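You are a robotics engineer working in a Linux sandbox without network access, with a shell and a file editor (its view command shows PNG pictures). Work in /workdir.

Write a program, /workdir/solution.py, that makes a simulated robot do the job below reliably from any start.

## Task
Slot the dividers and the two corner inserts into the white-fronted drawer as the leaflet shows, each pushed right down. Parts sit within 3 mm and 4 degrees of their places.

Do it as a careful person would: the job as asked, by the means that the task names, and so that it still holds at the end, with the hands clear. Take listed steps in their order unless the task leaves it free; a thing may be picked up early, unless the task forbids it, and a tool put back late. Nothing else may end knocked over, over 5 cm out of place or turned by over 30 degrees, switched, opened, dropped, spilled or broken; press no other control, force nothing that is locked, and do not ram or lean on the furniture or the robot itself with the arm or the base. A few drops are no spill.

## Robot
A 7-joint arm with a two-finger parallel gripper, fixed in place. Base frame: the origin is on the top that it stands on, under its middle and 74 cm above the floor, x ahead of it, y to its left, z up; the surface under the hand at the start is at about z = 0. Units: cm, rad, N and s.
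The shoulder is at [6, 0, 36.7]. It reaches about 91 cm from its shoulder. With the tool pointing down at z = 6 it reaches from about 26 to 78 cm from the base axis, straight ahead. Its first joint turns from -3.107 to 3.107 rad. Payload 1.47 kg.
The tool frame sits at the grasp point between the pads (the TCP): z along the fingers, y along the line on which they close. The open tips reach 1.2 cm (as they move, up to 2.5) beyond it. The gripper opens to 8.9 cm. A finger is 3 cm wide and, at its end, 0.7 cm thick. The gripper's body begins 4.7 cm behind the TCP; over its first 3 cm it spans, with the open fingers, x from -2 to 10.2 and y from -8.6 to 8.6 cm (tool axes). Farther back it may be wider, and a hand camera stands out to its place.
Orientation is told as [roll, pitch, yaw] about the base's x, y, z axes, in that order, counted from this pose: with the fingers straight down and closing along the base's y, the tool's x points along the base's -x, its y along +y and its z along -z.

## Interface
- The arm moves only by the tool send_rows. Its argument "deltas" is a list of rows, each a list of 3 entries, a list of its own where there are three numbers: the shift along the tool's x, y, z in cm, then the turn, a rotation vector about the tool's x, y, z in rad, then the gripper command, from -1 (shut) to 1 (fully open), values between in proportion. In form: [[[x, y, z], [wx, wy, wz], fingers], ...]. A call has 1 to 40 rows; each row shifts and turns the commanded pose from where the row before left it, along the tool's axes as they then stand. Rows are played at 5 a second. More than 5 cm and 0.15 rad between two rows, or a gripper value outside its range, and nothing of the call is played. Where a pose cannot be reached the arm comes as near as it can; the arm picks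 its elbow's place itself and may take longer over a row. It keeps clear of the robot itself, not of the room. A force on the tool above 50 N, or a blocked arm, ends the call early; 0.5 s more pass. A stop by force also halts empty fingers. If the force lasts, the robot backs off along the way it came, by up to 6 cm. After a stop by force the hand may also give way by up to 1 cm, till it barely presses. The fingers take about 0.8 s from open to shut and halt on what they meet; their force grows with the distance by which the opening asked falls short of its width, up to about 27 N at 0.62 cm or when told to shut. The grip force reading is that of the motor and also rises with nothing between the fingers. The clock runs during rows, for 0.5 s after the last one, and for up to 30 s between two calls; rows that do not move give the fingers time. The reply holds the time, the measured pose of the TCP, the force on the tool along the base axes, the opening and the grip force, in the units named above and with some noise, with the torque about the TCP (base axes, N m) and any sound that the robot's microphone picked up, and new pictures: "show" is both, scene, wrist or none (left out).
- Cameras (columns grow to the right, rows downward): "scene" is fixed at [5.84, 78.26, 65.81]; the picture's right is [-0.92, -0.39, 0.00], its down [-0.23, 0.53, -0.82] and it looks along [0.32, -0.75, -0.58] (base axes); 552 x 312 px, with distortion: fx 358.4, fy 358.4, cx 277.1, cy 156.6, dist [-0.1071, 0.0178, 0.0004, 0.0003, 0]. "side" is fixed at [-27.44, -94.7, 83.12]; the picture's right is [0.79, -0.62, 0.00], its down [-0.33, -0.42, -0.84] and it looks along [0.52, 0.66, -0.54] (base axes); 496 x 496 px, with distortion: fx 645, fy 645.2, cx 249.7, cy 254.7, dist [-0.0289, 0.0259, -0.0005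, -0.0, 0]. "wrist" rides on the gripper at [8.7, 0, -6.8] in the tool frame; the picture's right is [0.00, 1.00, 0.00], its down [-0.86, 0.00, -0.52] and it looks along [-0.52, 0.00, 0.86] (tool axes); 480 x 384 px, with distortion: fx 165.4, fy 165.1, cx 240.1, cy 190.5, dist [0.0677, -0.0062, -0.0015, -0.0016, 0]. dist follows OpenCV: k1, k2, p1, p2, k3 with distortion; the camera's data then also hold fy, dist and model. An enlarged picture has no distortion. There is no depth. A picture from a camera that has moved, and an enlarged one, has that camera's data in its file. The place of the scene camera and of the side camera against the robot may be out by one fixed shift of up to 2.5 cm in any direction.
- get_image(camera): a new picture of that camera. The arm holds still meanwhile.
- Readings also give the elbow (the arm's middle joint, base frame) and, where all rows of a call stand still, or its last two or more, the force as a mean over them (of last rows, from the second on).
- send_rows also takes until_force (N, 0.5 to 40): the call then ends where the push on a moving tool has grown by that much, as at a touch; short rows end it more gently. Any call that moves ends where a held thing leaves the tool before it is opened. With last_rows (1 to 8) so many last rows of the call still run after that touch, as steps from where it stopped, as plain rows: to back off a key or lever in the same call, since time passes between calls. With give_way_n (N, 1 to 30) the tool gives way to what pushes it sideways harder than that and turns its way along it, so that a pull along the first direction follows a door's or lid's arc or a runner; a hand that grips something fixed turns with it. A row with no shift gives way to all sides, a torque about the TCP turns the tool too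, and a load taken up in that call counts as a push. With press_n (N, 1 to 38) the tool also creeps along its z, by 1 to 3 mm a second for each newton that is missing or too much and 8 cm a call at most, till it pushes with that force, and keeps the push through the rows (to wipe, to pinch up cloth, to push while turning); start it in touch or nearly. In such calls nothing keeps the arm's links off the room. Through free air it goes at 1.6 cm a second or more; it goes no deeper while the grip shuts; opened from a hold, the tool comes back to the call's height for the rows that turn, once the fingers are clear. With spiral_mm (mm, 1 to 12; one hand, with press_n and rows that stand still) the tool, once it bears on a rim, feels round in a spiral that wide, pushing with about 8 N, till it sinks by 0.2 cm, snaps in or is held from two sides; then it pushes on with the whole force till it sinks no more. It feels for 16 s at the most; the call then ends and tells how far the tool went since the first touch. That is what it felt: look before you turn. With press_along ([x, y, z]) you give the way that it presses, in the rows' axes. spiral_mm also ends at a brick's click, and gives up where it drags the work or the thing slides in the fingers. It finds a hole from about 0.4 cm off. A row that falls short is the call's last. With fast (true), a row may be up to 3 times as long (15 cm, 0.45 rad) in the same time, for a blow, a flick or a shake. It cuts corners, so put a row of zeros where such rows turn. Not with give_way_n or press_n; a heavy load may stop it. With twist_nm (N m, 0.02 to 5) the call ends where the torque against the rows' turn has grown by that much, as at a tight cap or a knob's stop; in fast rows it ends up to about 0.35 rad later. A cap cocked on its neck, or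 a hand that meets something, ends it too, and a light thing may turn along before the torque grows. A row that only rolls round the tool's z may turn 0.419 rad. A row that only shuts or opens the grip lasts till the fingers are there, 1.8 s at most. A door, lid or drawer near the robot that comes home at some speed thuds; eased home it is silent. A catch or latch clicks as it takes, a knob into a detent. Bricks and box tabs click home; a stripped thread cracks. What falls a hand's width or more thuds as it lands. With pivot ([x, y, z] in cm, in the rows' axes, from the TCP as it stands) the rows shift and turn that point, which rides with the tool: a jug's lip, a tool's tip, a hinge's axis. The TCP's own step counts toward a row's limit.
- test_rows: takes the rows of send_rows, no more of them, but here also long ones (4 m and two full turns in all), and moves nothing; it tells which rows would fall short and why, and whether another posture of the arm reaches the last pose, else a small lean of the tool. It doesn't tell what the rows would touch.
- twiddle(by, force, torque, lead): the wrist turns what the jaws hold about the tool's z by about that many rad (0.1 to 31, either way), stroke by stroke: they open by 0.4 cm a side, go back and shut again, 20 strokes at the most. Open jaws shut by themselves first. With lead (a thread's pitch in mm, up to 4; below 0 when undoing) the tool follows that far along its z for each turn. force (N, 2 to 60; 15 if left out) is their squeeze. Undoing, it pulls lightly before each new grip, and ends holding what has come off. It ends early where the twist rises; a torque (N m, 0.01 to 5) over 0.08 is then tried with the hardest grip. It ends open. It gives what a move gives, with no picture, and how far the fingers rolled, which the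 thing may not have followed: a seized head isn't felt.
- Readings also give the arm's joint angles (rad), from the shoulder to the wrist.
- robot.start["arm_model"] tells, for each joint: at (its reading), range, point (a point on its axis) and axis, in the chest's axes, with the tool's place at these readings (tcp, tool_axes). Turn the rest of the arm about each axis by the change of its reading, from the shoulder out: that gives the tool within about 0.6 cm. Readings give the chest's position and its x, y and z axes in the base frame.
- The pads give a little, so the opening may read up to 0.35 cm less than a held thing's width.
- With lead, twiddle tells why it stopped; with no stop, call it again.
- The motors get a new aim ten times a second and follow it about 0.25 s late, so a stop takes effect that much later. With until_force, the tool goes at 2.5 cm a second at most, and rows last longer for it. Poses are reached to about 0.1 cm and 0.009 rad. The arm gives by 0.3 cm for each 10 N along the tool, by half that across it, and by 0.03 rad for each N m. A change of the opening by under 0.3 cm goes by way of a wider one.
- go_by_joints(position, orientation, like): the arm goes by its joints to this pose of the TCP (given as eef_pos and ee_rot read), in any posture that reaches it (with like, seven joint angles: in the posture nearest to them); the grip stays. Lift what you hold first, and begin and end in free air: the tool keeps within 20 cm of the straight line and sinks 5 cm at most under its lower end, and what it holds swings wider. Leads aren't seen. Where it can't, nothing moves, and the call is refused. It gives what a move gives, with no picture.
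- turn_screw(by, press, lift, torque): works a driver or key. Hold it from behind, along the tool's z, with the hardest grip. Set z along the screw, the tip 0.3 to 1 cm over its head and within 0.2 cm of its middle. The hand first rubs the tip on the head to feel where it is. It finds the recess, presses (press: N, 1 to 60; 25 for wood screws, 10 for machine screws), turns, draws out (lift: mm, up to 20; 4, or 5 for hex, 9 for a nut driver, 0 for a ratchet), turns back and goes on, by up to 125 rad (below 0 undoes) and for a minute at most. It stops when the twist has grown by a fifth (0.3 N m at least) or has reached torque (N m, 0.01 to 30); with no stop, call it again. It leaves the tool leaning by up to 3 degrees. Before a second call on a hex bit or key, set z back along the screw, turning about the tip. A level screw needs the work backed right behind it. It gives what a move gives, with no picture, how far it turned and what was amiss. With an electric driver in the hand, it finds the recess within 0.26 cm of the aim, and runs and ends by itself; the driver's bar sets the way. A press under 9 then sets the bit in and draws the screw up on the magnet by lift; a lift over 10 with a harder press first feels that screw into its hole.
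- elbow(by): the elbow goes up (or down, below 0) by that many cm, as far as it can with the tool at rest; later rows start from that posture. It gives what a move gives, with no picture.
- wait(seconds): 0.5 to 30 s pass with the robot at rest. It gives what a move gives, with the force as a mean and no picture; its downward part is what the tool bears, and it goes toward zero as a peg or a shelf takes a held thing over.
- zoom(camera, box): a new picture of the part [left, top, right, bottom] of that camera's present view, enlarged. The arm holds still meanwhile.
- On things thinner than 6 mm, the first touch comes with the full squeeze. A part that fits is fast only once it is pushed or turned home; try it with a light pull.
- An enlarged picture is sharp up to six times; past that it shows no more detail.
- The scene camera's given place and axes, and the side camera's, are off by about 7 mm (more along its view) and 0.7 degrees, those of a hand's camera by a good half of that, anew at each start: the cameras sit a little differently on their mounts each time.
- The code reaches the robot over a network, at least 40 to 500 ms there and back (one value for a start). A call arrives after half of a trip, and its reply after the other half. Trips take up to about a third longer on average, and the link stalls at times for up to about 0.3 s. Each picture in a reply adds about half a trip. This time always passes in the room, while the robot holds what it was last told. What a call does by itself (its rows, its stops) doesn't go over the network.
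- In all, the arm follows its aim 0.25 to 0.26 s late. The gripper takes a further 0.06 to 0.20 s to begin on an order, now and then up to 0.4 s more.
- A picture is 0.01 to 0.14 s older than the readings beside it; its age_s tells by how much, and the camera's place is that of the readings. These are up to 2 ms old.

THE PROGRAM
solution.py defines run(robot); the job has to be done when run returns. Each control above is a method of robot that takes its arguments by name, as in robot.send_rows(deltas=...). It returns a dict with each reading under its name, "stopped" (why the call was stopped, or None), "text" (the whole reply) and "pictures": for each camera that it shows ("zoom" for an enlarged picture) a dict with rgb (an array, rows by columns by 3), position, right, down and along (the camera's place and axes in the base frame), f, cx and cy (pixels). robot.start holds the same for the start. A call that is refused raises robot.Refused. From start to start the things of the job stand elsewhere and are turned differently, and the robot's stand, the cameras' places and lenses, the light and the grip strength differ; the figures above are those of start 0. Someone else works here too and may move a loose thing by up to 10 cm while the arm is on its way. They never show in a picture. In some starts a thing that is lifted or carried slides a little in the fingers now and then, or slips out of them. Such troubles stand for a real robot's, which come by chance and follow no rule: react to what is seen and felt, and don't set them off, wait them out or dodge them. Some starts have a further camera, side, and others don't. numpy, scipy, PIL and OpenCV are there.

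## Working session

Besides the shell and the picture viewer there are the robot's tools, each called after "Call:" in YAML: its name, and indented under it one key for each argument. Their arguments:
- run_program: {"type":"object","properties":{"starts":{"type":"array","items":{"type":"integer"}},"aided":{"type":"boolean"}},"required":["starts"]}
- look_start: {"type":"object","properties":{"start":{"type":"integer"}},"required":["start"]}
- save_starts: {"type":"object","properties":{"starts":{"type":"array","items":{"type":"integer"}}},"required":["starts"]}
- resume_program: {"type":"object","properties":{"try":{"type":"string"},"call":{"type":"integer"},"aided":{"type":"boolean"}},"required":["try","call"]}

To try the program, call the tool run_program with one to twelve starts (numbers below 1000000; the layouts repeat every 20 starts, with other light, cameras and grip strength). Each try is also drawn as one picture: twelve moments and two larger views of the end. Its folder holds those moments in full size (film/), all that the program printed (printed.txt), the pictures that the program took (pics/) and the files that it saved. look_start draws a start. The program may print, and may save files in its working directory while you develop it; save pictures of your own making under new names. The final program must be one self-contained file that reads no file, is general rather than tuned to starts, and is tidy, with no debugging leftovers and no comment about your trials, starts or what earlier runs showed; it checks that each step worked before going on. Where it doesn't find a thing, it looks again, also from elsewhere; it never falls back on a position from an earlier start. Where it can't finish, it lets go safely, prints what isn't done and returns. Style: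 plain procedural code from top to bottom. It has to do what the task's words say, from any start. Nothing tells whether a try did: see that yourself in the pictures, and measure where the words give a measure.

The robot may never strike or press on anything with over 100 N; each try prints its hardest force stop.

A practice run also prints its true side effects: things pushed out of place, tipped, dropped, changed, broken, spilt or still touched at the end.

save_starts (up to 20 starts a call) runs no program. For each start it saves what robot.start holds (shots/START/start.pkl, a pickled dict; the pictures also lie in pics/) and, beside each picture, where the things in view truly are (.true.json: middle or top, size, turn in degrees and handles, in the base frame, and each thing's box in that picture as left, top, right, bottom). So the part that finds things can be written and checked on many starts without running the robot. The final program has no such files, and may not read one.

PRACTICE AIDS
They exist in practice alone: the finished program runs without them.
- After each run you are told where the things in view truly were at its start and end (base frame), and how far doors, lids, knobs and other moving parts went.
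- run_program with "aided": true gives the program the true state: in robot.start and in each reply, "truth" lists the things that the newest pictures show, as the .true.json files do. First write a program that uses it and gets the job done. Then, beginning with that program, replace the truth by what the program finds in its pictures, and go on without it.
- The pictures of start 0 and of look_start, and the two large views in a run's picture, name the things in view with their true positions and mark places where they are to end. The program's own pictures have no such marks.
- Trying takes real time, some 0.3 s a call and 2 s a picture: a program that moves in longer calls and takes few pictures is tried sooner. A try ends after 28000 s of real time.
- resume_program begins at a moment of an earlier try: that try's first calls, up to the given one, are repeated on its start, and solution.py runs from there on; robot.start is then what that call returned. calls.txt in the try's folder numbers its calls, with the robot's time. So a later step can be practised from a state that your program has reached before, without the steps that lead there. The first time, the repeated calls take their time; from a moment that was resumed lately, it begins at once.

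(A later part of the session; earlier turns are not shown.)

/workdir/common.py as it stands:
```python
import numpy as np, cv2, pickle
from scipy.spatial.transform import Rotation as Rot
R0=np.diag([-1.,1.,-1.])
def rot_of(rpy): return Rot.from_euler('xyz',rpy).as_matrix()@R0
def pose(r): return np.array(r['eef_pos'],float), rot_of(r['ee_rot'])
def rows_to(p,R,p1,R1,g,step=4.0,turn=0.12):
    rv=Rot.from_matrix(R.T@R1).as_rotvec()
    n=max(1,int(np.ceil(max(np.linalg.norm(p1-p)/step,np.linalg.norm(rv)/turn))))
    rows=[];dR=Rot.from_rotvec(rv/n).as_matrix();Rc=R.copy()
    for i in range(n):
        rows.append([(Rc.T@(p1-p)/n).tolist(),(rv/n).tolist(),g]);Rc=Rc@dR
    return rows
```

View /workdir/v/a.png

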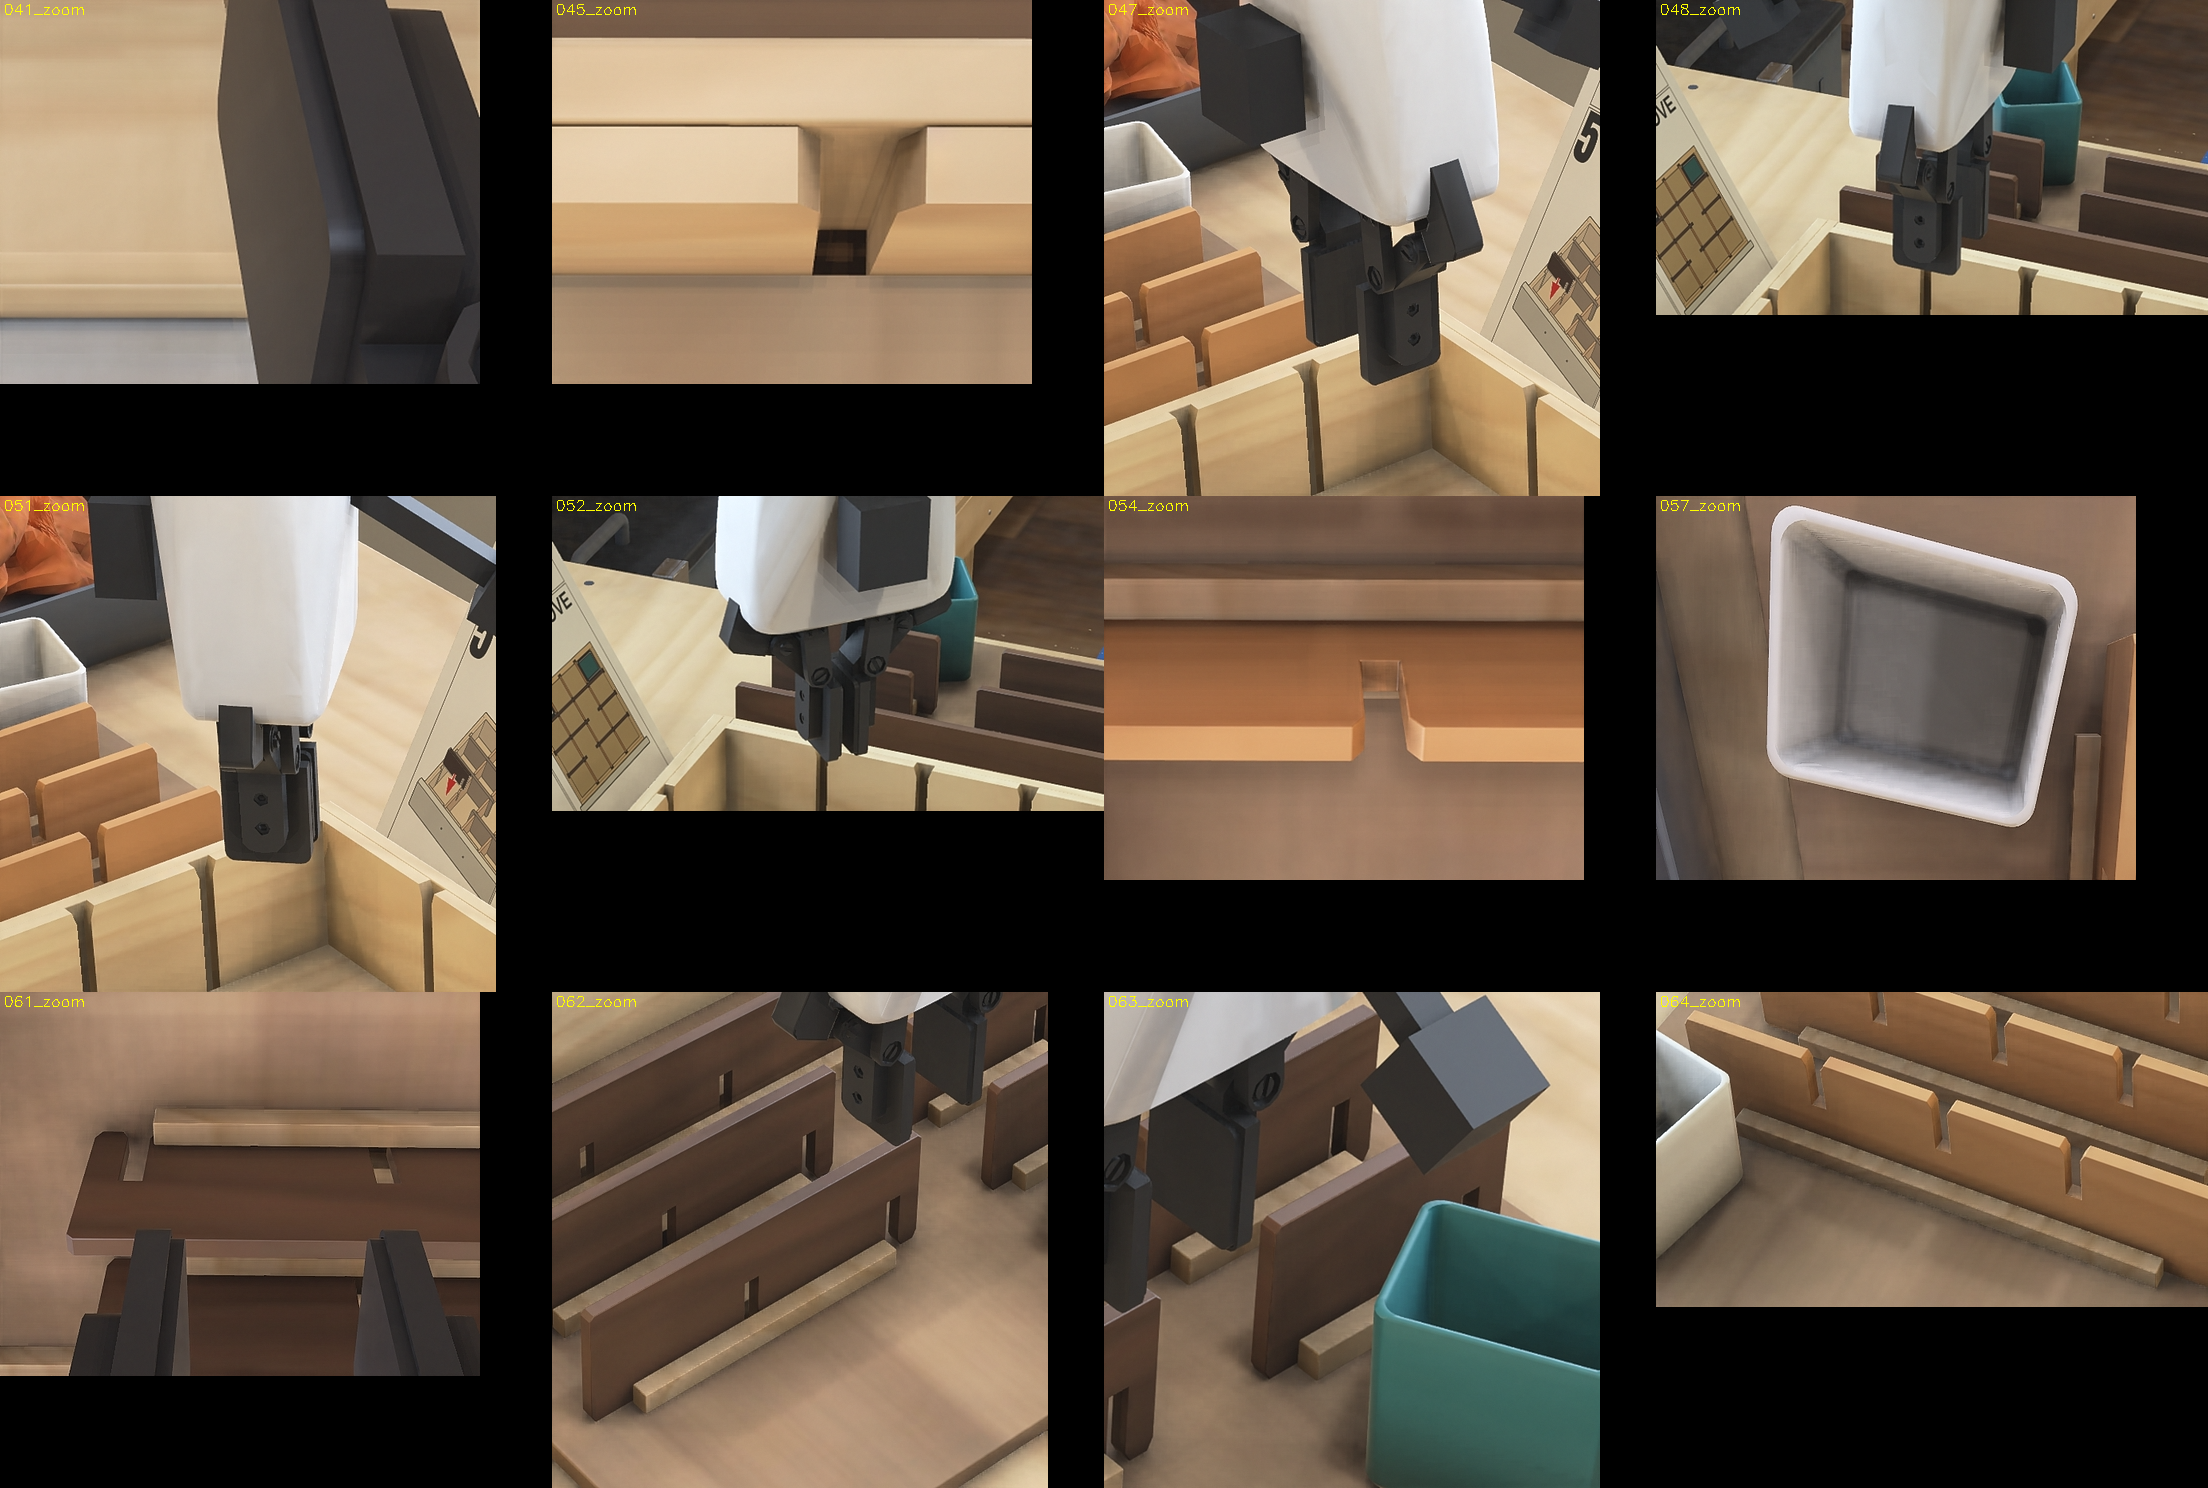

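```bash
cd /workdir; cat common.py > solution.py; cat >> solution.py <<'EOF'
Z=[0,0,0];pi=np.pi
def gcmd(w): return float(np.clip(w/4.43-1,-1,1))
def run(robot):
    np.set_printoptions(precision=3,suppress=True,linewidth=170)
    S={'r':robot.start,'g':1,'truth':robot.start['truth']}
    S['cmd']=pose(robot.start)
    log=[]
    def rep(tag,r):
        S['r']=r; S['truth']=r.get('truth') or S['truth']
        print(f"{tag:12s} t={r['time']} {r['eef_pos']} {r['ee_rot']} op={r['opening']} ff={r['finger_force']} F={r.get('mean force',r['force'])} T={r['wrist_torque']} el={r['elbow']} stop={r['stopped']}",{k:v for k,v in r.items() if 'sound' in k or 'hear' in k})
        if r['stopped']: print(r['text'])
        if r.get('pictures'): log.append(dict(r,tag=tag))
    def go(tag,way,g=None,show=None,step=4.0,still=0,**kw):
        if g is not None: S['g']=g
        p,R=S['cmd'];rows=[]
        for p1,R1 in way:
            rows+=rows_to(p,R,np.array(p1,float),R1,S['g'],step,0.14);p,R=np.array(p1,float),R1
        rows+=[[Z,Z,S['g']]]*still
        if show: kw['show']=show
        r=robot.send_rows(deltas=rows,**kw);rep(tag,r)
        pm,Rm=pose(r)
        if r['stopped'] or np.linalg.norm(pm-p)>0.12: p=pm
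        if r['stopped'] or Rot.from_matrix(Rm.T@R).magnitude()>0.009: R=Rm
        S['cmd']=(p,R)
        return r
    def zoom(tag,box):
        r=robot.zoom(camera='wrist',box=box); log.append(dict(S['r'],pictures=r['pictures'],truth=r.get('truth'),tag=tag)); S['truth']=r.get('truth') or S['truth']
    def things(name):
        t=S['truth'];t=t['things'] if isinstance(t,dict) else t
        return [x for x in t if x['name']==name]
    def near(name,p):
        c=things(name)
        if not c: return None
        t=min(c,key=lambda x:np.linalg.norm(np.array(x['centre'])-p));return t
    def tell(name):
        p,R=pose(S['r']);t=near(name,p)
        if t: print('      truth',name,t['centre'],'yaw',t['yaw'],'tilt',t['tilt'],t['foot_top_z'],'in tool',R.T@(np.array(t['centre'])-p))
    D=lambda yaw,pitch=0:rot_of([0,pitch,yaw])
    box=things('maple drawer box')[0];x0=34.3;y0=box['centre'][1]
    r=robot.go_by_joints(position=[36,0,32],orientation=[0,0.3,pi],like=[0,-0.6,0,2.8,0,0.9,0]);rep('gbj',r);S['cmd']=pose(r)
    go('over',[([36,0,32],D(pi,0.3))],show='wrist',still=2)
    go('cal0',[([31,y0,20],D(pi,0.1))],show='wrist',still=2)
    go('cal1',[([34,y0+2,20],D(1.5*pi,0.4))],show='wrist',still=2)
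    go('cal2',[([34,y0-2,20],D(pi,0.0)),([34,y0-2,20],D(0.5*pi,0.2))],show='wrist',still=2)
    go('back',[([34,y0,18],D(pi))])
    jobs=[('lengthwise divider',(33.5,22.8),0,(0,-7.5),0),('lengthwise divider',(33.5,28),0,(0,0),0),('lengthwise divider',(33.5,33.2),0,(0,7.5),0),
      ('long cross divider',(33.5,-22.8),2.2,(6,0),1),
      ('medium cross divider',(26.7,-28),1.8,(0,7.05),-1),('medium cross divider',(26.7,-33.2),1.8,(-6,-7.05),1),
      ('short cross divider',(44,-28),-0.5,(-6,10.8),-1),('short cross divider',(44,-33.2),-0.5,(0,-10.8),1)]
    for k,(name,(sx,sy),off,(dx,dy),turn) in enumerate(jobs):
        print('==',name,k)
        src=np.array([sx+off,sy+y0,6.2])
        go(f'hover{k}',[(src+[0,0,10],D(pi))],g=gcmd(3),show='wrist',still=2);tell(name)
        go('down',[(src,D(pi))],step=2.5,until_force=10)
        go(f'grip{k}',[(src,D(pi))],g=-1,still=3,show='wrist');tell(name)
        zoom(f'gripz{k}',[100,0,380,224])
        go(f'lift{k}',[(src+[0,0,1.5],D(pi)),(src+[0,0,10],D(pi))],step=2,show='wrist');tell(name)
        zoom(f'liftz{k}',[100,0,380,224])
        a=turn*pi/2;dst=np.array([x0+dx+off*np.cos(a),y0+dy+off*np.sin(a),16.2])
        way=[([34,(src[1]+dst[1])/2,16.2],D(pi+a))] if turn else []
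        go('carry',way+[(dst,D(pi+a))])
        dst[2]=13.8
        go(f'above{k}',[(dst,D(pi+a))],show='wrist',still=2);tell(name)
        zoom(f'abovez{k}',[100,0,380,224])
        dst[2]=6.4
        go(f'insert{k}',[(dst,D(pi+a))],step=0.4,until_force=12,show='wrist');tell(name)
        p=S['cmd'][0]
        go('open',[(p,D(pi+a))],g=gcmd(2.2),still=2)
        go(f'up{k}',[([p[0],p[1],16.2],D(pi+a))],show='wrist');tell(name)
    for k,sg in enumerate((-1,1)):
        print('== insert',k)
        go(f'find{k}',[([34,y0+sg*20,18],D(pi)),([38,y0+sg*38,20],D(pi,0.2))],g=1,show='wrist',still=2)
        t=near('corner insert',np.array([38,y0+sg*40,4]));c=np.array(t['centre']);a=np.radians(t['yaw'])
        a=(a+pi/2)%pi-pi/2
        src=np.array([c[0],c[1],6.9])
        go(f'ihover{k}',[(src+[0,0,9],D(pi+a))],show='wrist',still=2);tell('corner insert')
        go('down',[(src,D(pi+a))],step=2.5,until_force=10)
        go(f'igrip{k}',[(src,D(pi+a))],g=-1,still=3,show='wrist');tell('corner insert')
        go(f'ilift{k}',[(src+[0,0,10],D(pi+a))],step=2,show='wrist');tell('corner insert')
        b=-sg*pi/2;dst=np.array([x0+9.15,y0+sg*11.4,16.9])
        go('carry',[([40,y0+sg*25,17],D(pi+(a+b)/2)),(dst,D(pi+b))])
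        dst[2]=14.5
        go(f'iabove{k}',[(dst,D(pi+b))],show='wrist',still=2);tell('corner insert')
        dst[2]=9.0
        go(f'iinsert{k}',[(dst,D(pi+b))],step=0.4,until_force=6,show='wrist');tell('corner insert')
        p=S['cmd'][0]+[0,0,0.15]
        go('open',[(p,D(pi+b))],g=gcmd(6.4),still=2)
        go(f'iup{k}',[([p[0],p[1],17],D(pi+b))],show='wrist');tell('corner insert')
    go('final',[([31,y0,24],D(pi,0.3))],g=1,show='both',still=2)
    pickle.dump(log,open('survey.pkl','wb'))
EOF
```

```text
(no output)
```

Call:
run_program:
  starts: [0]
  aided: true

```text
start 0: the program ran to its end; ended at 321 s after 123 calls; force stops 1, the hardest at 50 N; side effects: none; picture: runs/005_start0/film.png
truly, at the start (base frame, cm): lengthwise divider middle [33.5, 24.8, 3.7], turned 0.0 degrees; lengthwise divider middle [33.5, 30.0, 3.7], turned 0.0 degrees; lengthwise divider middle [33.5, 35.2, 3.7], turned 0.0 degrees; long cross divider middle [33.5, -20.8, 3.7], turned 0.0 degrees; medium cross divider middle [26.7, -26.0, 3.7], turned 0.0 degrees; medium cross divider middle [26.7, -31.2, 3.7], turned 0.0 degrees; short cross divider middle [44.0, -26.0, 3.7], turned 0.0 degrees; short cross divider middle [44.0, -31.2, 3.7], turned 0.0 degrees; corner insert middle [44.9, 40.7, 4.0], turned -102.0 degrees; corner insert middle [42.2, -37.8, 4.0], turned 118.0 degrees; maple drawer box middle [33.4, 2.0, 5.0], turned -90.0 degrees; drawer leaflet middle [61.8, 2.0, 13.3], turned -90.0 degrees; drawer job board middle [33.5, 2.0, 1.0], turned -90.0 degrees
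truly, at the end (base frame, cm): lengthwise divider middle [34.3, -5.5, 4.5], turned 0.0 degrees; lengthwise divider middle [34.3, 2.0, 4.5], turned 0.0 degrees; lengthwise divider middle [34.3, 9.5, 4.5], turned 0.0 degrees; long cross divider middle [40.3, 2.0, 4.5], turned 90.0 degrees; medium cross divider middle [34.3, 9.0, 4.5], turned -90.0 degrees; medium cross divider middle [31.0, -30.1, 2.2], turned 37.0 degrees; short cross divider middle [28.3, 12.7, 4.5], turned -90.0 degrees; short cross divider middle [44.0, -31.7, 3.6], turned 0.0 degrees; corner insert middle [43.5, 13.2, 4.8], turned 90.0 degrees; corner insert middle [43.4, -9.5, 4.8], turned -90.0 degrees; maple drawer box middle [33.4, 2.0, 5.0], turned -90.0 degrees; drawer job board middle [33.5, 2.0, 1.0], turned -90.0 degrees; drawer leaflet middle [61.8, 2.0, 13.3], turned -90.0 degrees
p=5.33 ff=26.5 F=[-0.26, -0.46, 1.5] T=[-0.03, 0.03, -0.01] el=[31.37, 6.7, 50.97] stop=None {}
      truth corner insert [44.9, 40.7, 4.0] yaw -102.0 tilt 0 [0.9, 7.1] in tool [-0.009  0.054  2.94 ]
ilift1       t=302.2 [44.83, 40.66, 16.87] [-0.002, -0.004, -1.784] op=5.33 ff=26.8 F=[0.2, -0.1, -0.5] T=[0.01, -0.02, -0.03] el=[28.52, 4.1, 55.28] stop=None {}
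      truth corner insert [44.8, 40.7, 13.9] yaw -102.0 tilt 0 [10.8, 17.0] in tool [ 0.045 -0.032  2.97 ]
carry        t=307.9 [43.29, 13.46, 17.06] [0.002, 0.007, 1.566] op=5.33 ff=26.8 F=[0.0, 0.6, -0.2] T=[-0.01, -0.02, -0.02] el=[12.5, 1.29, 65.75] stop=None {}
iabove1      t=309.4 [43.42, 13.42, 14.47] [0.002, 0.007, 1.567] op=5.33 ff=26.6 F=[0.17, 0.04, -0.96] T=[-0.02, -0.02, 0.03] el=[14.95, 0.15, 65.16] stop=None {}
      truth corner insert [43.4, 13.4, 11.5] yaw 90.0 tilt 1 [8.4, 14.7] in tool [-0.001  0.014  2.97 ]
iinsert1     t=313.2 [43.47, 13.41, 10.16] [0.002, 0.007, 1.569] op=5.33 ff=26.7 F=[-1.5, -0.6, 1.1] T=[0.0, -0.02, -0.03] el=[19.27, -1.01, 63.28] stop=stopped in row 13: the force on the tool changed by as much as was asked; the commanded pose now lies on the row's line, as far along as the tool got {}
time: 313.2
eef_pos: [43.47, 13.41, 10.16]
ee_rot: [0.002, 0.007, 1.569]
force: [-1.5, -0.6, 1.1]
wrist_torque: [0.0, -0.02, -0.03]
opening: 5.33
finger_force: 26.7
joint angles: [-0.269, 0.305, 0.559, 2.494, -0.415, 0.421, 2.225]
elbow: [19.27, -1.01, 63.28]
joints allow a turn about the tool's z of: [1.92, -5.76]
chest position: [-0.0, -0.0, 36.71]
chest axes: [[1.0, 0.0, 0.0], [0.0, 1.0, 0.0], [0.0, 0.0, 1.0]]
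stops so far: 1, the hardest at 50 N
stopped in row 13: the force on the tool changed by as much as was asked; the commanded pose now lies on the row's line, as far along as the tool got
      truth corner insert [43.5, 13.4, 7.2] yaw 90.0 tilt 1 [4.1, 10.4] in tool [-0.011 -0.036  2.96 ]
open         t=315.0 [43.47, 13.31, 10.3] [-0.005, -0.002, 1.569] op=6.45 ff=0.0 F=[-0.09, -0.1, -0.01] T=[-0.01, 0.0, 0.0] el=[19.15, -0.9, 63.68] stop=None {}
iup1         t=316.4 [43.4, 13.37, 16.92] [-0.005, -0.002, 1.569] op=6.45 ff=0.1 F=[0.3, -0.3, -0.2] T=[-0.04, -0.03, -0.01] el=[12.49, 1.13, 65.52] stop=None {}
      truth corner insert [43.5, 13.2, 4.8] yaw 90.0 tilt 0 [1.7, 7.9] in tool [ 0.194 -0.04  12.12 ]
final        t=320.3 [30.97, 1.94, 24.0] [-0.004, 0.302, 3.136] op=8.89 ff=0.1 F=[-0.55, -0.55, -0.01] T=[-0.01, -0.03, 0.02] el=[-17.13, -0.44, 55.16] stop=None {}
```

```bash
cd /workdir; grep -vE '^(time|eef_pos|ee_rot|force|wrist_t|opening|finger_f|joint|elbow|chest|stops so|stopped in|mean f)' runs/005_start0/printed.txt | grep -vE '^(open|up|hover|cal)' | sed -E 's/ el=\[[^]]*\]//; s/stop=None//; s/\{\}//; s/the force on the tool changed.*/FORCE/; s/ T=\[[^]]*\]//' | cut -c1-230 | head -120
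```

```text
gbj          t=3.7 [35.98, -0.08, 31.96] [0.0, 0.298, 3.14] op=8.86 ff=0.1 F=[0.3, -0.2, 0.4]  
over         t=5.3 [36.06, 0.1, 32.06] [0.0, 0.298, 3.141] op=8.86 ff=0.1 F=[0.17, 0.21, 0.02]  
back         t=21.6 [33.98, 2.0, 17.97] [0.004, 0.004, -3.135] op=8.86 ff=0.0 F=[-0.1, 0.4, 0.1]  
== lengthwise divider 0
      truth lengthwise divider [33.5, 24.8, 3.7] yaw 0.0 tilt 0 [0.9, 6.4] in tool [-0.03  -0.015 12.51 ]
down         t=29.4 [33.52, 24.78, 6.14] [0.002, 0.0, -3.14] op=2.99 ff=0.0 F=[0.4, -1.2, -0.7]  
grip0        t=31.6 [33.5, 24.78, 6.15] [0.0, 0.0, -3.14] op=0.6 ff=26.6 F=[0.17, 0.27, -0.05]  
      truth lengthwise divider [33.5, 24.8, 3.7] yaw 0.0 tilt 0 [0.9, 6.4] in tool [ 0.   -0.02  2.45]
lift0        t=34.7 [33.49, 24.81, 16.16] [0.002, 0.0, -3.14] op=0.6 ff=26.6 F=[0.5, 0.2, 0.3]  
      truth lengthwise divider [33.5, 24.8, 13.7] yaw 0.0 tilt 0 [10.9, 16.4] in tool [0.01  0.005 2.46 ]
carry        t=38.3 [34.32, -5.54, 16.22] [0.002, 0.0, -3.14] op=0.6 ff=25.8 F=[0.0, 0.5, -0.7]  
above0       t=39.9 [34.34, -5.44, 13.89] [0.002, 0.0, -3.14] op=0.6 ff=26.5 F=[0.25, 0.05, -0.9]  
      truth lengthwise divider [34.3, -5.5, 10.9] yaw 0.0 tilt 0 [8.1, 13.6] in tool [-0.04   0.054  2.99 ]
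insert0      t=45.3 [34.37, -5.52, 7.45] [0.0, 0.0, -3.14] op=0.6 ff=26.8 F=[-0.1, 0.5, 1.2] stop=stopped in row 18: FORCE
      truth lengthwise divider [34.3, -5.5, 4.5] yaw 0.0 tilt 0 [1.7, 7.2] in tool [-0.07 -0.02  2.95]
      truth lengthwise divider [34.3, -5.5, 4.5] yaw 0.0 tilt 0 [1.7, 7.2] in tool [-0.074 -0.024 11.77 ]
== lengthwise divider 1
      truth lengthwise divider [33.5, 30.0, 3.7] yaw 0.0 tilt 0 [0.9, 6.4] in tool [ 0.06  -0.035 12.36 ]
down         t=57.1 [33.56, 29.91, 6.37] [0.0, 0.0, -3.14] op=3.01 ff=0.0 F=[0.5, -0.2, 0.0]  
grip1        t=58.8 [33.53, 30.03, 6.22] [0.002, 0.0, -3.142] op=0.62 ff=26.7 F=[-0.9, -0.84, 2.17]  
      truth lengthwise divider [33.5, 30.0, 3.7] yaw 0.0 tilt 0 [0.9, 6.4] in tool [-0.03   0.025  2.52 ]
lift1        t=61.9 [33.36, 30.0, 16.18] [0.002, -0.002, -3.142] op=0.62 ff=26.4 F=[-1.0, 0.5, -1.4]  
      truth lengthwise divider [33.3, 30.0, 13.6] yaw 0.0 tilt 0 [10.8, 16.4] in tool [-0.055 -0.005  2.58 ]
carry        t=65.4 [34.43, 2.03, 16.23] [0.0, 0.0, -3.14] op=0.62 ff=26.5 F=[0.9, 0.9, 0.2]  
above1       t=66.9 [34.32, 2.07, 13.73] [0.0, -0.002, -3.14] op=0.62 ff=25.7 F=[0.17, 0.07, -0.58]  
      truth lengthwise divider [34.3, 2.1, 11.1] yaw 0.0 tilt 0 [8.4, 13.9] in tool [-0.015 -0.03   2.63 ]
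insert1      t=72.6 [34.36, 2.04, 7.0] [0.0, 0.0, -3.14] op=0.62 ff=26.6 F=[0.2, 0.0, 1.4] stop=stopped in row 19: FORCE
      truth lengthwise divider [34.3, 2.0, 4.5] yaw 0.0 tilt 0 [1.7, 7.2] in tool [-0.06  0.04  2.5 ]
      truth lengthwise divider [34.3, 2.0, 4.5] yaw 0.0 tilt 0 [1.7, 7.2] in tool [-0.043 -0.    11.73 ]
== lengthwise divider 2
      truth lengthwise divider [33.5, 35.2, 3.7] yaw 0.0 tilt 0 [0.9, 6.4] in tool [ 0.16  -0.115 12.45 ]
down         t=84.5 [33.59, 35.24, 6.25] [0.002, 0.0, -3.14] op=3.0 ff=0.0 F=[1.5, 0.1, -0.3]  
grip2        t=86.6 [33.58, 35.23, 6.26] [0.002, 0.0, -3.14] op=0.61 ff=26.6 F=[0.06, -0.15, 0.03]  
      truth lengthwise divider [33.5, 35.2, 3.7] yaw 0.0 tilt 0 [0.9, 6.4] in tool [-0.08   0.025  2.56 ]
lift2        t=89.7 [33.53, 35.22, 16.2] [0.002, -0.002, -3.14] op=0.61 ff=26.5 F=[-0.9, 0.3, 0.0]  
      truth lengthwise divider [33.4, 35.2, 13.6] yaw 0.0 tilt 0 [10.8, 16.3] in tool [-0.125  0.015  2.6  ]
carry        t=93.0 [34.15, 9.52, 16.15] [0.004, 0.002, 3.142] op=0.61 ff=26.5 F=[0.5, -0.1, 0.5]  
above2       t=94.6 [34.42, 9.58, 13.82] [0.003, 0.001, -3.142] op=0.61 ff=26.5 F=[0.65, -0.18, -1.33]  
      truth lengthwise divider [34.3, 9.6, 11.2] yaw 0.0 tilt 0 [8.4, 14.0] in tool [-0.123 -0.028  2.62 ]
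insert2      t=100.2 [34.33, 9.48, 7.05] [0.003, 0.002, 3.141] op=0.61 ff=25.5 F=[0.2, -0.1, -1.2] stop=stopped in row 19: FORCE
      truth lengthwise divider [34.2, 9.5, 4.5] yaw 0.0 tilt 0 [1.7, 7.2] in tool [-0.135 -0.028  2.55 ]
      truth lengthwise divider [34.2, 9.5, 4.5] yaw 0.0 tilt 0 [1.7, 7.2] in tool [-0.083  0.035 11.63 ]
== long cross divider 3
      truth long cross divider [33.5, -20.8, 3.7] yaw 0.0 tilt 0 [0.9, 6.4] in tool [-2.138 -0.029 12.532]
down         t=111.9 [35.7, -20.82, 6.18] [-0.004, -0.001, -3.142] op=2.99 ff=0.1 F=[-0.1, 0.8, -0.2]  
grip3        t=114.3 [35.68, -20.8, 6.17] [-0.004, -0.001, -3.14] op=0.57 ff=26.4 F=[0.03, -0.18, 0.12]  
      truth long cross divider [33.5, -20.8, 3.7] yaw 0.0 tilt 0 [0.9, 6.4] in tool [-2.178  0.006  2.472]
lift3        t=117.3 [35.59, -20.83, 16.18] [-0.004, -0.001, -3.142] op=0.57 ff=25.9 F=[-0.6, -1.5, -0.4]  
      truth long cross divider [33.4, -20.8, 13.7] yaw 0.0 tilt 0 [10.9, 16.4] in tool [-2.188 -0.019  2.482]
carry        t=122.3 [40.17, 4.34, 16.14] [0.0, 0.002, -1.573] op=0.57 ff=26.6 F=[0.3, -0.5, -0.5]  
above3       t=124.0 [40.3, 4.11, 13.75] [-0.002, 0.002, -1.573] op=0.57 ff=26.2 F=[0.17, -0.06, -0.76]  
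      truth long cross divider [40.3, 2.0, 11.2] yaw 90.0 tilt 0 [8.4, 14.1] in tool [-2.115  0.01   2.546]
insert3      t=129.6 [40.34, 4.1, 6.94] [-0.002, 0.0, -1.571] op=0.57 ff=26.3 F=[-1.9, -0.3, 0.8] stop=stopped in row 19: FORCE
      truth long cross divider [40.3, 1.9, 4.5] yaw 90.0 tilt 0 [1.7, 7.2] in tool [-2.2   -0.035  2.44 ]
      truth long cross divider [40.3, 1.9, 4.5] yaw 90.0 tilt 0 [1.7, 7.2] in tool [-2.163 -0.063 11.736]
== medium cross divider 4
      truth medium cross divider [26.7, -26.0, 3.7] yaw 0.0 tilt 0 [0.9, 6.4] in tool [-1.75 -0.05 12.52]
down         t=142.1 [28.55, -26.03, 6.1] [-0.003, 0.0, 3.141] op=2.99 ff=0.1 F=[1.0, -0.5, 0.2]  
grip4        t=144.4 [28.56, -26.03, 6.12] [-0.003, 0.0, 3.141] op=0.61 ff=25.8 F=[-0.17, 0.32, 0.09]  
      truth medium cross divider [26.7, -26.0, 3.7] yaw 0.0 tilt 0 [0.9, 6.4] in tool [-1.86  -0.022  2.42 ]
lift4        t=147.5 [28.52, -25.97, 16.1] [-0.003, 0.0, 3.141] op=0.61 ff=26.3 F=[-0.6, -0.6, -0.7]  
      truth medium cross divider [26.7, -26.0, 13.6] yaw 0.0 tilt 0 [10.9, 16.4] in tool [-1.82   0.039  2.5  ]
carry        t=152.8 [34.38, 7.24, 16.1] [-0.005, -0.005, 1.573] op=0.61 ff=26.2 F=[-0.1, -0.2, -0.1]  
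above4       t=154.4 [34.21, 7.25, 13.9] [-0.005, -0.004, 1.573] op=0.61 ff=26.5 F=[-0.01, -0.13, -0.73]  
      truth medium cross divider [34.2, 9.1, 11.4] yaw -90.0 tilt 0 [8.6, 14.2] in tool [-1.84   0.018  2.507]
insert4      t=160.3 [34.34, 7.23, 6.93] [-0.005, -0.003, 1.574] op=0.61 ff=26.1 F=[-0.9, -0.1, 0.0] stop=stopped in row 19: FORCE
      truth medium cross divider [34.3, 9.1, 4.5] yaw -90.0 tilt 0 [1.7, 7.2] in tool [-1.863  0.046  2.435]
      truth medium cross divider [34.3, 9.1, 4.5] yaw -90.0 tilt 0 [1.7, 7.2] in tool [-1.81  -0.115 11.66 ]
== medium cross divider 5
      truth medium cross divider [26.7, -31.2, 3.7] yaw 0.0 tilt 0 [0.9, 6.4] in tool [-1.773 -0.077 12.576]
down         t=172.9 [28.47, -31.16, 6.29] [-0.002, -0.003, 3.137] op=3.02 ff=0.0 F=[-0.1, 0.3, -0.6]  
grip5        t=175.0 [28.46, -31.14, 6.25] [-0.002, -0.003, 3.138] op=0.58 ff=25.9 F=[0.22, -0.33, -0.01]  
      truth medium cross divider [26.7, -31.1, 3.7] yaw 0.0 tilt 0 [0.9, 6.4] in tool [-1.752 -0.029  2.555]
lift5        t=178.0 [28.38, -31.13, 16.2] [-0.002, -0.003, 3.136] op=0.58 ff=25.7 F=[0.4, -0.1, -0.2]  
      truth medium cross divider [26.6, -31.1, 13.6] yaw 0.0 tilt 0 [10.9, 16.4] in tool [-1.772 -0.015  2.605]
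carry        t=181.9 [32.7, -20.97, 16.24] [-0.003, -0.005, -1.995] op=0.0 ff=22.4 F=[0.6, 1.0, -0.1] stop=stopped in row 11: the held thing left the tool; the commanded pose is now the measured one 
above5       t=184.2 [28.21, -3.35, 13.82] [0.002, 0.002, -1.573] op=0.0 ff=21.8 F=[-0.31, 0.52, -0.06]  
      truth medium cross divider [34.3, 9.1, 4.5] yaw -90.0 tilt 0 [1.7, 7.2] in tool [12.445  6.044  9.357]
insert5      t=189.8 [28.29, -3.14, 6.39] [0.002, 0.002, -1.573] op=0.0 ff=22.1 F=[0.2, 0.5, 0.3]  
      truth medium cross divider [34.3, 9.1, 4.5] yaw -90.0 tilt 0 [1.7, 7.2] in tool [12.249  5.979  1.926]
      truth medium cross divider [34.3, 9.1, 4.5] yaw -90.0 tilt 0 [1.7, 7.2] in tool [12.256  6.058 11.807]
== short cross divider 6
      truth short cross divider [44.0, -26.0, 3.7] yaw 0.0 tilt 0 [0.9, 6.4] in tool [ 0.365 -0.04  12.421]
down         t=202.7 [43.44, -25.91, 6.23] [0.004, 0.002, 3.142] op=3.0 ff=0.1 F=[-1.0, 0.5, 0.3]  
grip6        t=205.0 [43.44, -25.9, 6.24] [0.004, 0.002, 3.142] op=0.6 ff=26.2 F=[-0.05, -0.08, 0.01]  
      truth short cross divider [44.0, -25.9, 3.7] yaw 0.0 tilt 0 [0.9, 6.4] in tool [ 0.555 -0.01   2.541]
lift6        t=208.2 [43.55, -26.01, 16.31] [0.004, 0.002, -3.142] op=0.6 ff=26.6 F=[0.0, -0.4, 0.0]  
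      truth short cross divider [44.1, -26.0, 13.7] yaw 0.0 tilt 0 [11.0, 16.5] in tool [ 0.545 -0.021  2.611]
carry        t=213.8 [28.36, 13.35, 16.14] [0.0, -0.002, 1.573] op=0.6 ff=25.6 F=[0.0, -0.4, -0.1]  
above6       t=215.4 [28.43, 13.34, 13.7] [0.0, -0.002, 1.573] op=0.6 ff=26.1 F=[0.22, 0.11, -0.27]  
      truth short cross divider [28.4, 12.8, 11.1] yaw -90.0 tilt 0 [8.3, 13.9] in tool [0.545 0.031 2.599]
insert6      t=221.2 [28.27, 13.27, 7.02] [0.0, -0.002, 1.571] op=0.6 ff=25.8 F=[0.8, 1.1, -0.3] stop=stopped in row 19: FORCE
      truth short cross divider [28.3, 12.7, 4.5] yaw -90.0 tilt 0 [1.7, 7.2] in tool [ 0.575 -0.03   2.519]
      truth short cross divider [28.3, 12.7, 4.5] yaw -90.0 tilt 0 [1.7, 7.2] in tool [ 0.714 -0.252 11.688]
== short cross divider 7
      truth short cross divider [44.0, -31.2, 3.7] yaw 0.0 tilt 0 [0.9, 6.4] in tool [ 0.435 -0.06  12.579]
down         t=233.3 [43.56, -31.29, 8.77] [0.005, 0.002, -3.142] op=3.01 ff=0.0 F=[1.2, 0.5, 1.6] stop=stopped in row 5: FORCE
grip7        t=235.0 [44.66, -32.38, 8.57] [0.031, 0.021, -3.138] op=0.09 ff=22.7 F=[4.41, -4.47, 35.23]  
      truth short cross divider [44.1, -31.8, 3.6] yaw 0.0 tilt 17 [0.9, 6.3] in tool [-0.662 -0.735  4.937]
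lift7        t=237.3 [44.54, -32.29, 8.79] [0.029, 0.025, -3.141] op=0.0 ff=21.7 F=[-1.2, -1.1, 1.9] stop=stopped in row 3: the force on the tool passed its limit at 50 N (the readings are from after the stop); the commanded pose 
      truth short cross divider [44.0, -31.7, 3.6] yaw 0.0 tilt 15 [0.9, 6.3] in tool [-0.669 -0.74   5.156]
carry        t=242.2 [34.25, -9.2, 16.17] [0.002, 0.0, -1.569] op=0.0 ff=21.3 F=[-0.3, -0.7, 0.0]  
above7       t=243.7 [34.32, -9.23, 13.82] [0.002, 0.003, -1.569] op=0.0 ff=21.9 F=[0.08, -0.05, -0.31]  
      truth short cross divider [28.3, 12.7, 4.5] yaw -90.0 tilt 0 [1.7, 7.2] in tool [21.913 -5.999  9.374]
insert7      t=249.4 [34.38, -9.21, 6.3] [0.0, 0.003, -1.569] op=0.0 ff=21.9 F=[0.0, -0.2, 0.8]  
      truth short cross divider [28.3, 12.7, 4.5] yaw -90.0 tilt 0 [1.7, 7.2] in tool [21.915 -6.041  1.866]
      truth short cross divider [28.3, 12.7, 4.5] yaw -90.0 tilt 0 [1.7, 7.2] in tool [21.865 -5.958 11.752]
== insert 0
find0        t=258.1 [38.09, -36.1, 19.87] [0.0, 0.199, -3.14] op=8.88 ff=0.1 F=[0.27, -0.34, 0.22]  
ihover0      t=261.3 [42.28, -37.8, 16.01] [0.0, -0.002, 2.042] op=8.88 ff=0.0 F=[-0.21, -0.29, -0.28]  
      truth corner insert [42.3, -37.9, 4.0] yaw 117.0 tilt 0 [0.9, 7.1] in tool [ 0.122  0.028 12.01 ]
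down         t=266.1 [42.27, -37.92, 6.89] [-0.002, -0.002, 2.042] op=8.88 ff=0.1 F=[-0.3, 0.5, -0.3]  
igrip0       t=268.3 [42.29, -37.93, 6.93] [-0.004, -0.002, 2.042] op=5.31 ff=27.0 F=[-0.22, 0.13, 0.14]  
      truth corner insert [42.3, -37.9, 4.0] yaw 117.0 tilt 0 [0.9, 7.1] in tool [-0.016 -0.011  2.93 ]
ilift0       t=270.5 [42.21, -37.85, 16.88] [-0.002, -0.002, 2.042] op=5.31 ff=26.9 F=[-0.1, -0.4, -0.3]  
      truth corner insert [42.2, -37.9, 14.0] yaw 117.0 tilt 0 [10.9, 17.1] in tool [0.046 0.037 2.88 ]
carry        t=275.6 [43.45, -9.4, 16.96] [0.0, -0.002, -1.571] op=5.31 ff=26.7 F=[-0.2, 0.1, -0.5]  
iabove0      t=277.2 [43.4, -9.32, 14.59] [0.002, -0.002, -1.574] op=5.31 ff=26.9 F=[-0.07, -0.13, -0.72]  
      truth corner insert [43.4, -9.3, 11.7] yaw -90.0 tilt 0 [8.5, 14.8] in tool [ 0.026 -0.006  2.89 ]
iinsert0     t=280.9 [43.44, -9.52, 10.15] [0.002, -0.002, -1.574] op=5.31 ff=26.8 F=[0.1, 0.6, 0.4] stop=stopped in row 13: FORCE
```

View /workdir/runs/005_start0/film.png

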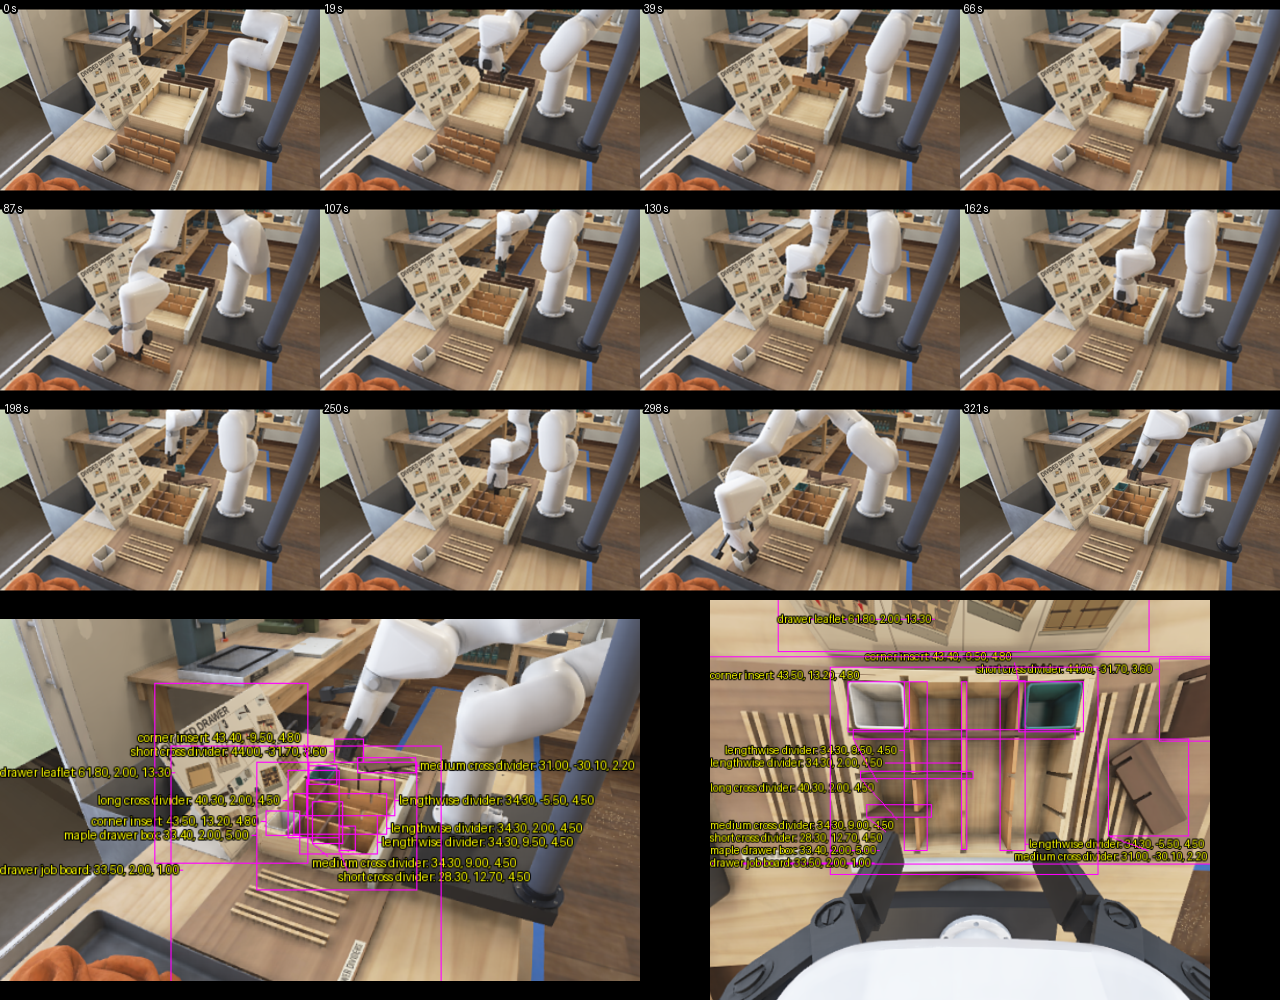

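```bash
cd /workdir; cp solution.py aided1.py; cat common.py > solution.py; cat >> solution.py <<'EOF'
Z=[0,0,0];pi=np.pi
def gcmd(w): return float(np.clip(w/4.43-1,-1,1))
def run(robot):
    np.set_printoptions(precision=2,suppress=True,linewidth=170)
    S={'r':robot.start,'g':1,'truth':robot.start['truth']}
    S['cmd']=pose(robot.start)
    log=[dict(robot.start,tag='start')]
    def rep(tag,r):
        S['r']=r; S['truth']=r.get('truth') or S['truth']
        if r['stopped'] and not tag.startswith(('insert','iinsert')): print('  STOP',tag,r['time'],r['eef_pos'],r['stopped'][:60],[l for l in r['text'].split('\n') if 'thud' in l or 'sound' in l])
        if r.get('pictures'): log.append(dict(r,tag=tag))
    def go(tag,way,g=None,show=None,step=4.0,still=0,**kw):
        if g is not None: S['g']=g
        p,R=S['cmd'];rows=[]
        for w in way:
            p1,R1=w[:2]
            rows+=rows_to(p,R,np.array(p1,float),R1,S['g'],w[2] if len(w)>2 else step,0.14);p,R=np.array(p1,float),R1
        rows+=[[Z,Z,S['g']]]*still
        if show: kw['show']=show
        r=robot.send_rows(deltas=rows,**kw);rep(tag,r)
        pm,Rm=pose(r)
        if r['stopped'] or np.linalg.norm(pm-p)>0.12: p=pm
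        if r['stopped'] or Rot.from_matrix(Rm.T@R).magnitude()>0.009: R=Rm
        S['cmd']=(p,R)
        return r
    def things(name):
        t=S['truth'];t=t['things'] if isinstance(t,dict) else t
        return [x for x in t if x['name']==name]
    def near(name,p):
        c=things(name)
        if not c: return None
        t=min(c,key=lambda x:np.linalg.norm(np.array(x['centre'])-p));return t
    def tell(tag,name):
        p,R=pose(S['r']);t=near(name,p)
        if t: print('  ',tag,S['r']['time'],t['centre'],'yaw',t['yaw'],'tilt',t['tilt'],t['foot_top_z'],'in tool',R.T@(np.array(t['centre'])-p))
        return t
    D=lambda yaw,pitch=0:rot_of([0,pitch,yaw])
    def lost(name):
        p,R=S['cmd']
        go('lost',[([33,p[1],24],D(pi,0.3))],g=1,show='both',still=2)
        for t in things(name): print('      LOST',name,t['centre'],'yaw',t['yaw'],'tilt',t['tilt'],t['foot_top_z'])
    box=things('maple drawer box')[0];x0=34.3;y0=box['centre'][1]
    r=robot.go_by_joints(position=[36,0,32],orientation=[0,0.3,pi],like=[0,-0.6,0,2.8,0,0.9,0]);rep('gbj',r);S['cmd']=pose(r)
    go('over',[([36,0,32],D(pi,0.3))],show='wrist',still=1)
    go('cal0',[([31,y0,20],D(pi,0.1))],show='wrist',still=1)
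    jobs=[('lengthwise divider',(33.5,22.8),0,(0,-7.5),0),('lengthwise divider',(33.5,28),0,(0,0),0),('lengthwise divider',(33.5,33.2),0,(0,7.5),0),
      ('long cross divider',(33.5,-22.8),2.2,(6,0),1),
      ('medium cross divider',(26.7,-28),1.8,(0,7.05),-1),('medium cross divider',(26.7,-33.2),1.8,(-6,-7.05),1),
      ('short cross divider',(44,-28),-0.5,(-6,10.8),-1),('short cross divider',(44,-33.2),-0.5,(0,-10.8),1)]
    for k,(name,(sx,sy),off,(dx,dy),turn) in enumerate(jobs):
        print('==',name,k)
        src=np.array([sx+off,sy+y0,5.7])
        go(f'hover{k}',[(src+[0,0,10],D(pi))],g=gcmd(1.8),show='wrist');t=near(name,src)
        if not t or np.linalg.norm(np.array(t['centre'])-[sx,sy+y0,3.7])>0.3: print('   MOVED',t);continue
        r=go('down',[(src,D(pi))],step=2.5,until_force=8)
        if r['stopped']: go('up',[(src+[0,0,10],D(pi))]);continue
        go(f'grip{k}',[(src,D(pi))],g=-1,still=2)
        a=turn*pi/2;dst=np.array([x0+dx+off*np.cos(a),y0+dy+off*np.sin(a),15.2])
        way=[([34,(src[1]+dst[1])/2,15.2],D(pi+a))] if turn else []
        r=go(f'above{k}',[(src+[0,0,1.5],D(pi),2),(src+[0,0,9.5],D(pi))]+way+[(dst,D(pi+a))],show='wrist')
        if r['stopped'] or r['opening']<0.3: lost(name);continue
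        t=tell('above',name)
        dst[:2]+=np.array([x0+dx,y0+dy])-t['centre'][:2]-(dst[:2]-r['eef_pos'][:2])
        go('near',[([dst[0],dst[1],13.6],D(pi+a))])
        dst[2]=6.0
        r=go(f'insert{k}',[(dst,D(pi+a))],step=0.5,until_force=12);print('   in at',r['eef_pos'],r['time'],(r['stopped'] or '')[:50])
        p=S['cmd'][0]
        go('open',[(p,D(pi+a))],g=gcmd(2.2),still=1)
        go(f'up{k}',[([p[0],p[1],15.7],D(pi+a))])
    for k,sg in enumerate((-1,1)):
        print('== insert',k)
        go(f'find{k}',[([34,y0+sg*20,18],D(pi)),([38,y0+sg*38,20],D(pi,0.2))],g=1,show='wrist')
        t=near('corner insert',np.array([38,y0+sg*40,4]));c=np.array(t['centre']);a=np.radians(t['yaw']);print('   at',c,t['yaw'])
        a=(a+pi/2)%pi-pi/2
        src=np.array([c[0],c[1],7.0])
        go(f'ihover{k}',[(src+[0,0,9],D(pi+a))],show='wrist');tell('hover','corner insert')
        r=go('down',[(src,D(pi+a))],step=2.5,until_force=8)
        if r['stopped']: go('up',[(src+[0,0,10],D(pi+a))]);continue
        go(f'igrip{k}',[(src,D(pi+a))],g=-1,still=3)
        b=-sg*pi/2;dst=np.array([x0+9.15,y0+sg*11.4,15.5])
        r=go(f'iabove{k}',[(src+[0,0,9],D(pi+a)),([40,y0+sg*25,16],D(pi+(a+b)/2)),(dst,D(pi+b))],show='wrist')
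        if r['stopped'] or r['opening']<3: lost('corner insert');continue
        tell('above','corner insert')
        dst[2]=9.0
        go(f'iinsert{k}',[(dst,D(pi+b))],step=0.5,until_force=6)
        p=S['cmd'][0]+[0,0,0.15]
        go('open',[(p,D(pi+b))],g=gcmd(6.4),still=2)
        go(f'iup{k}',[([p[0],p[1],17],D(pi+b))])
    go('final',[([31,y0,24],D(pi,0.3))],g=1,show='wrist',still=1)
    pickle.dump(log,open('survey.pkl','wb'))
EOF
cp solution.py aided2.py
```

```text
(no output)
```

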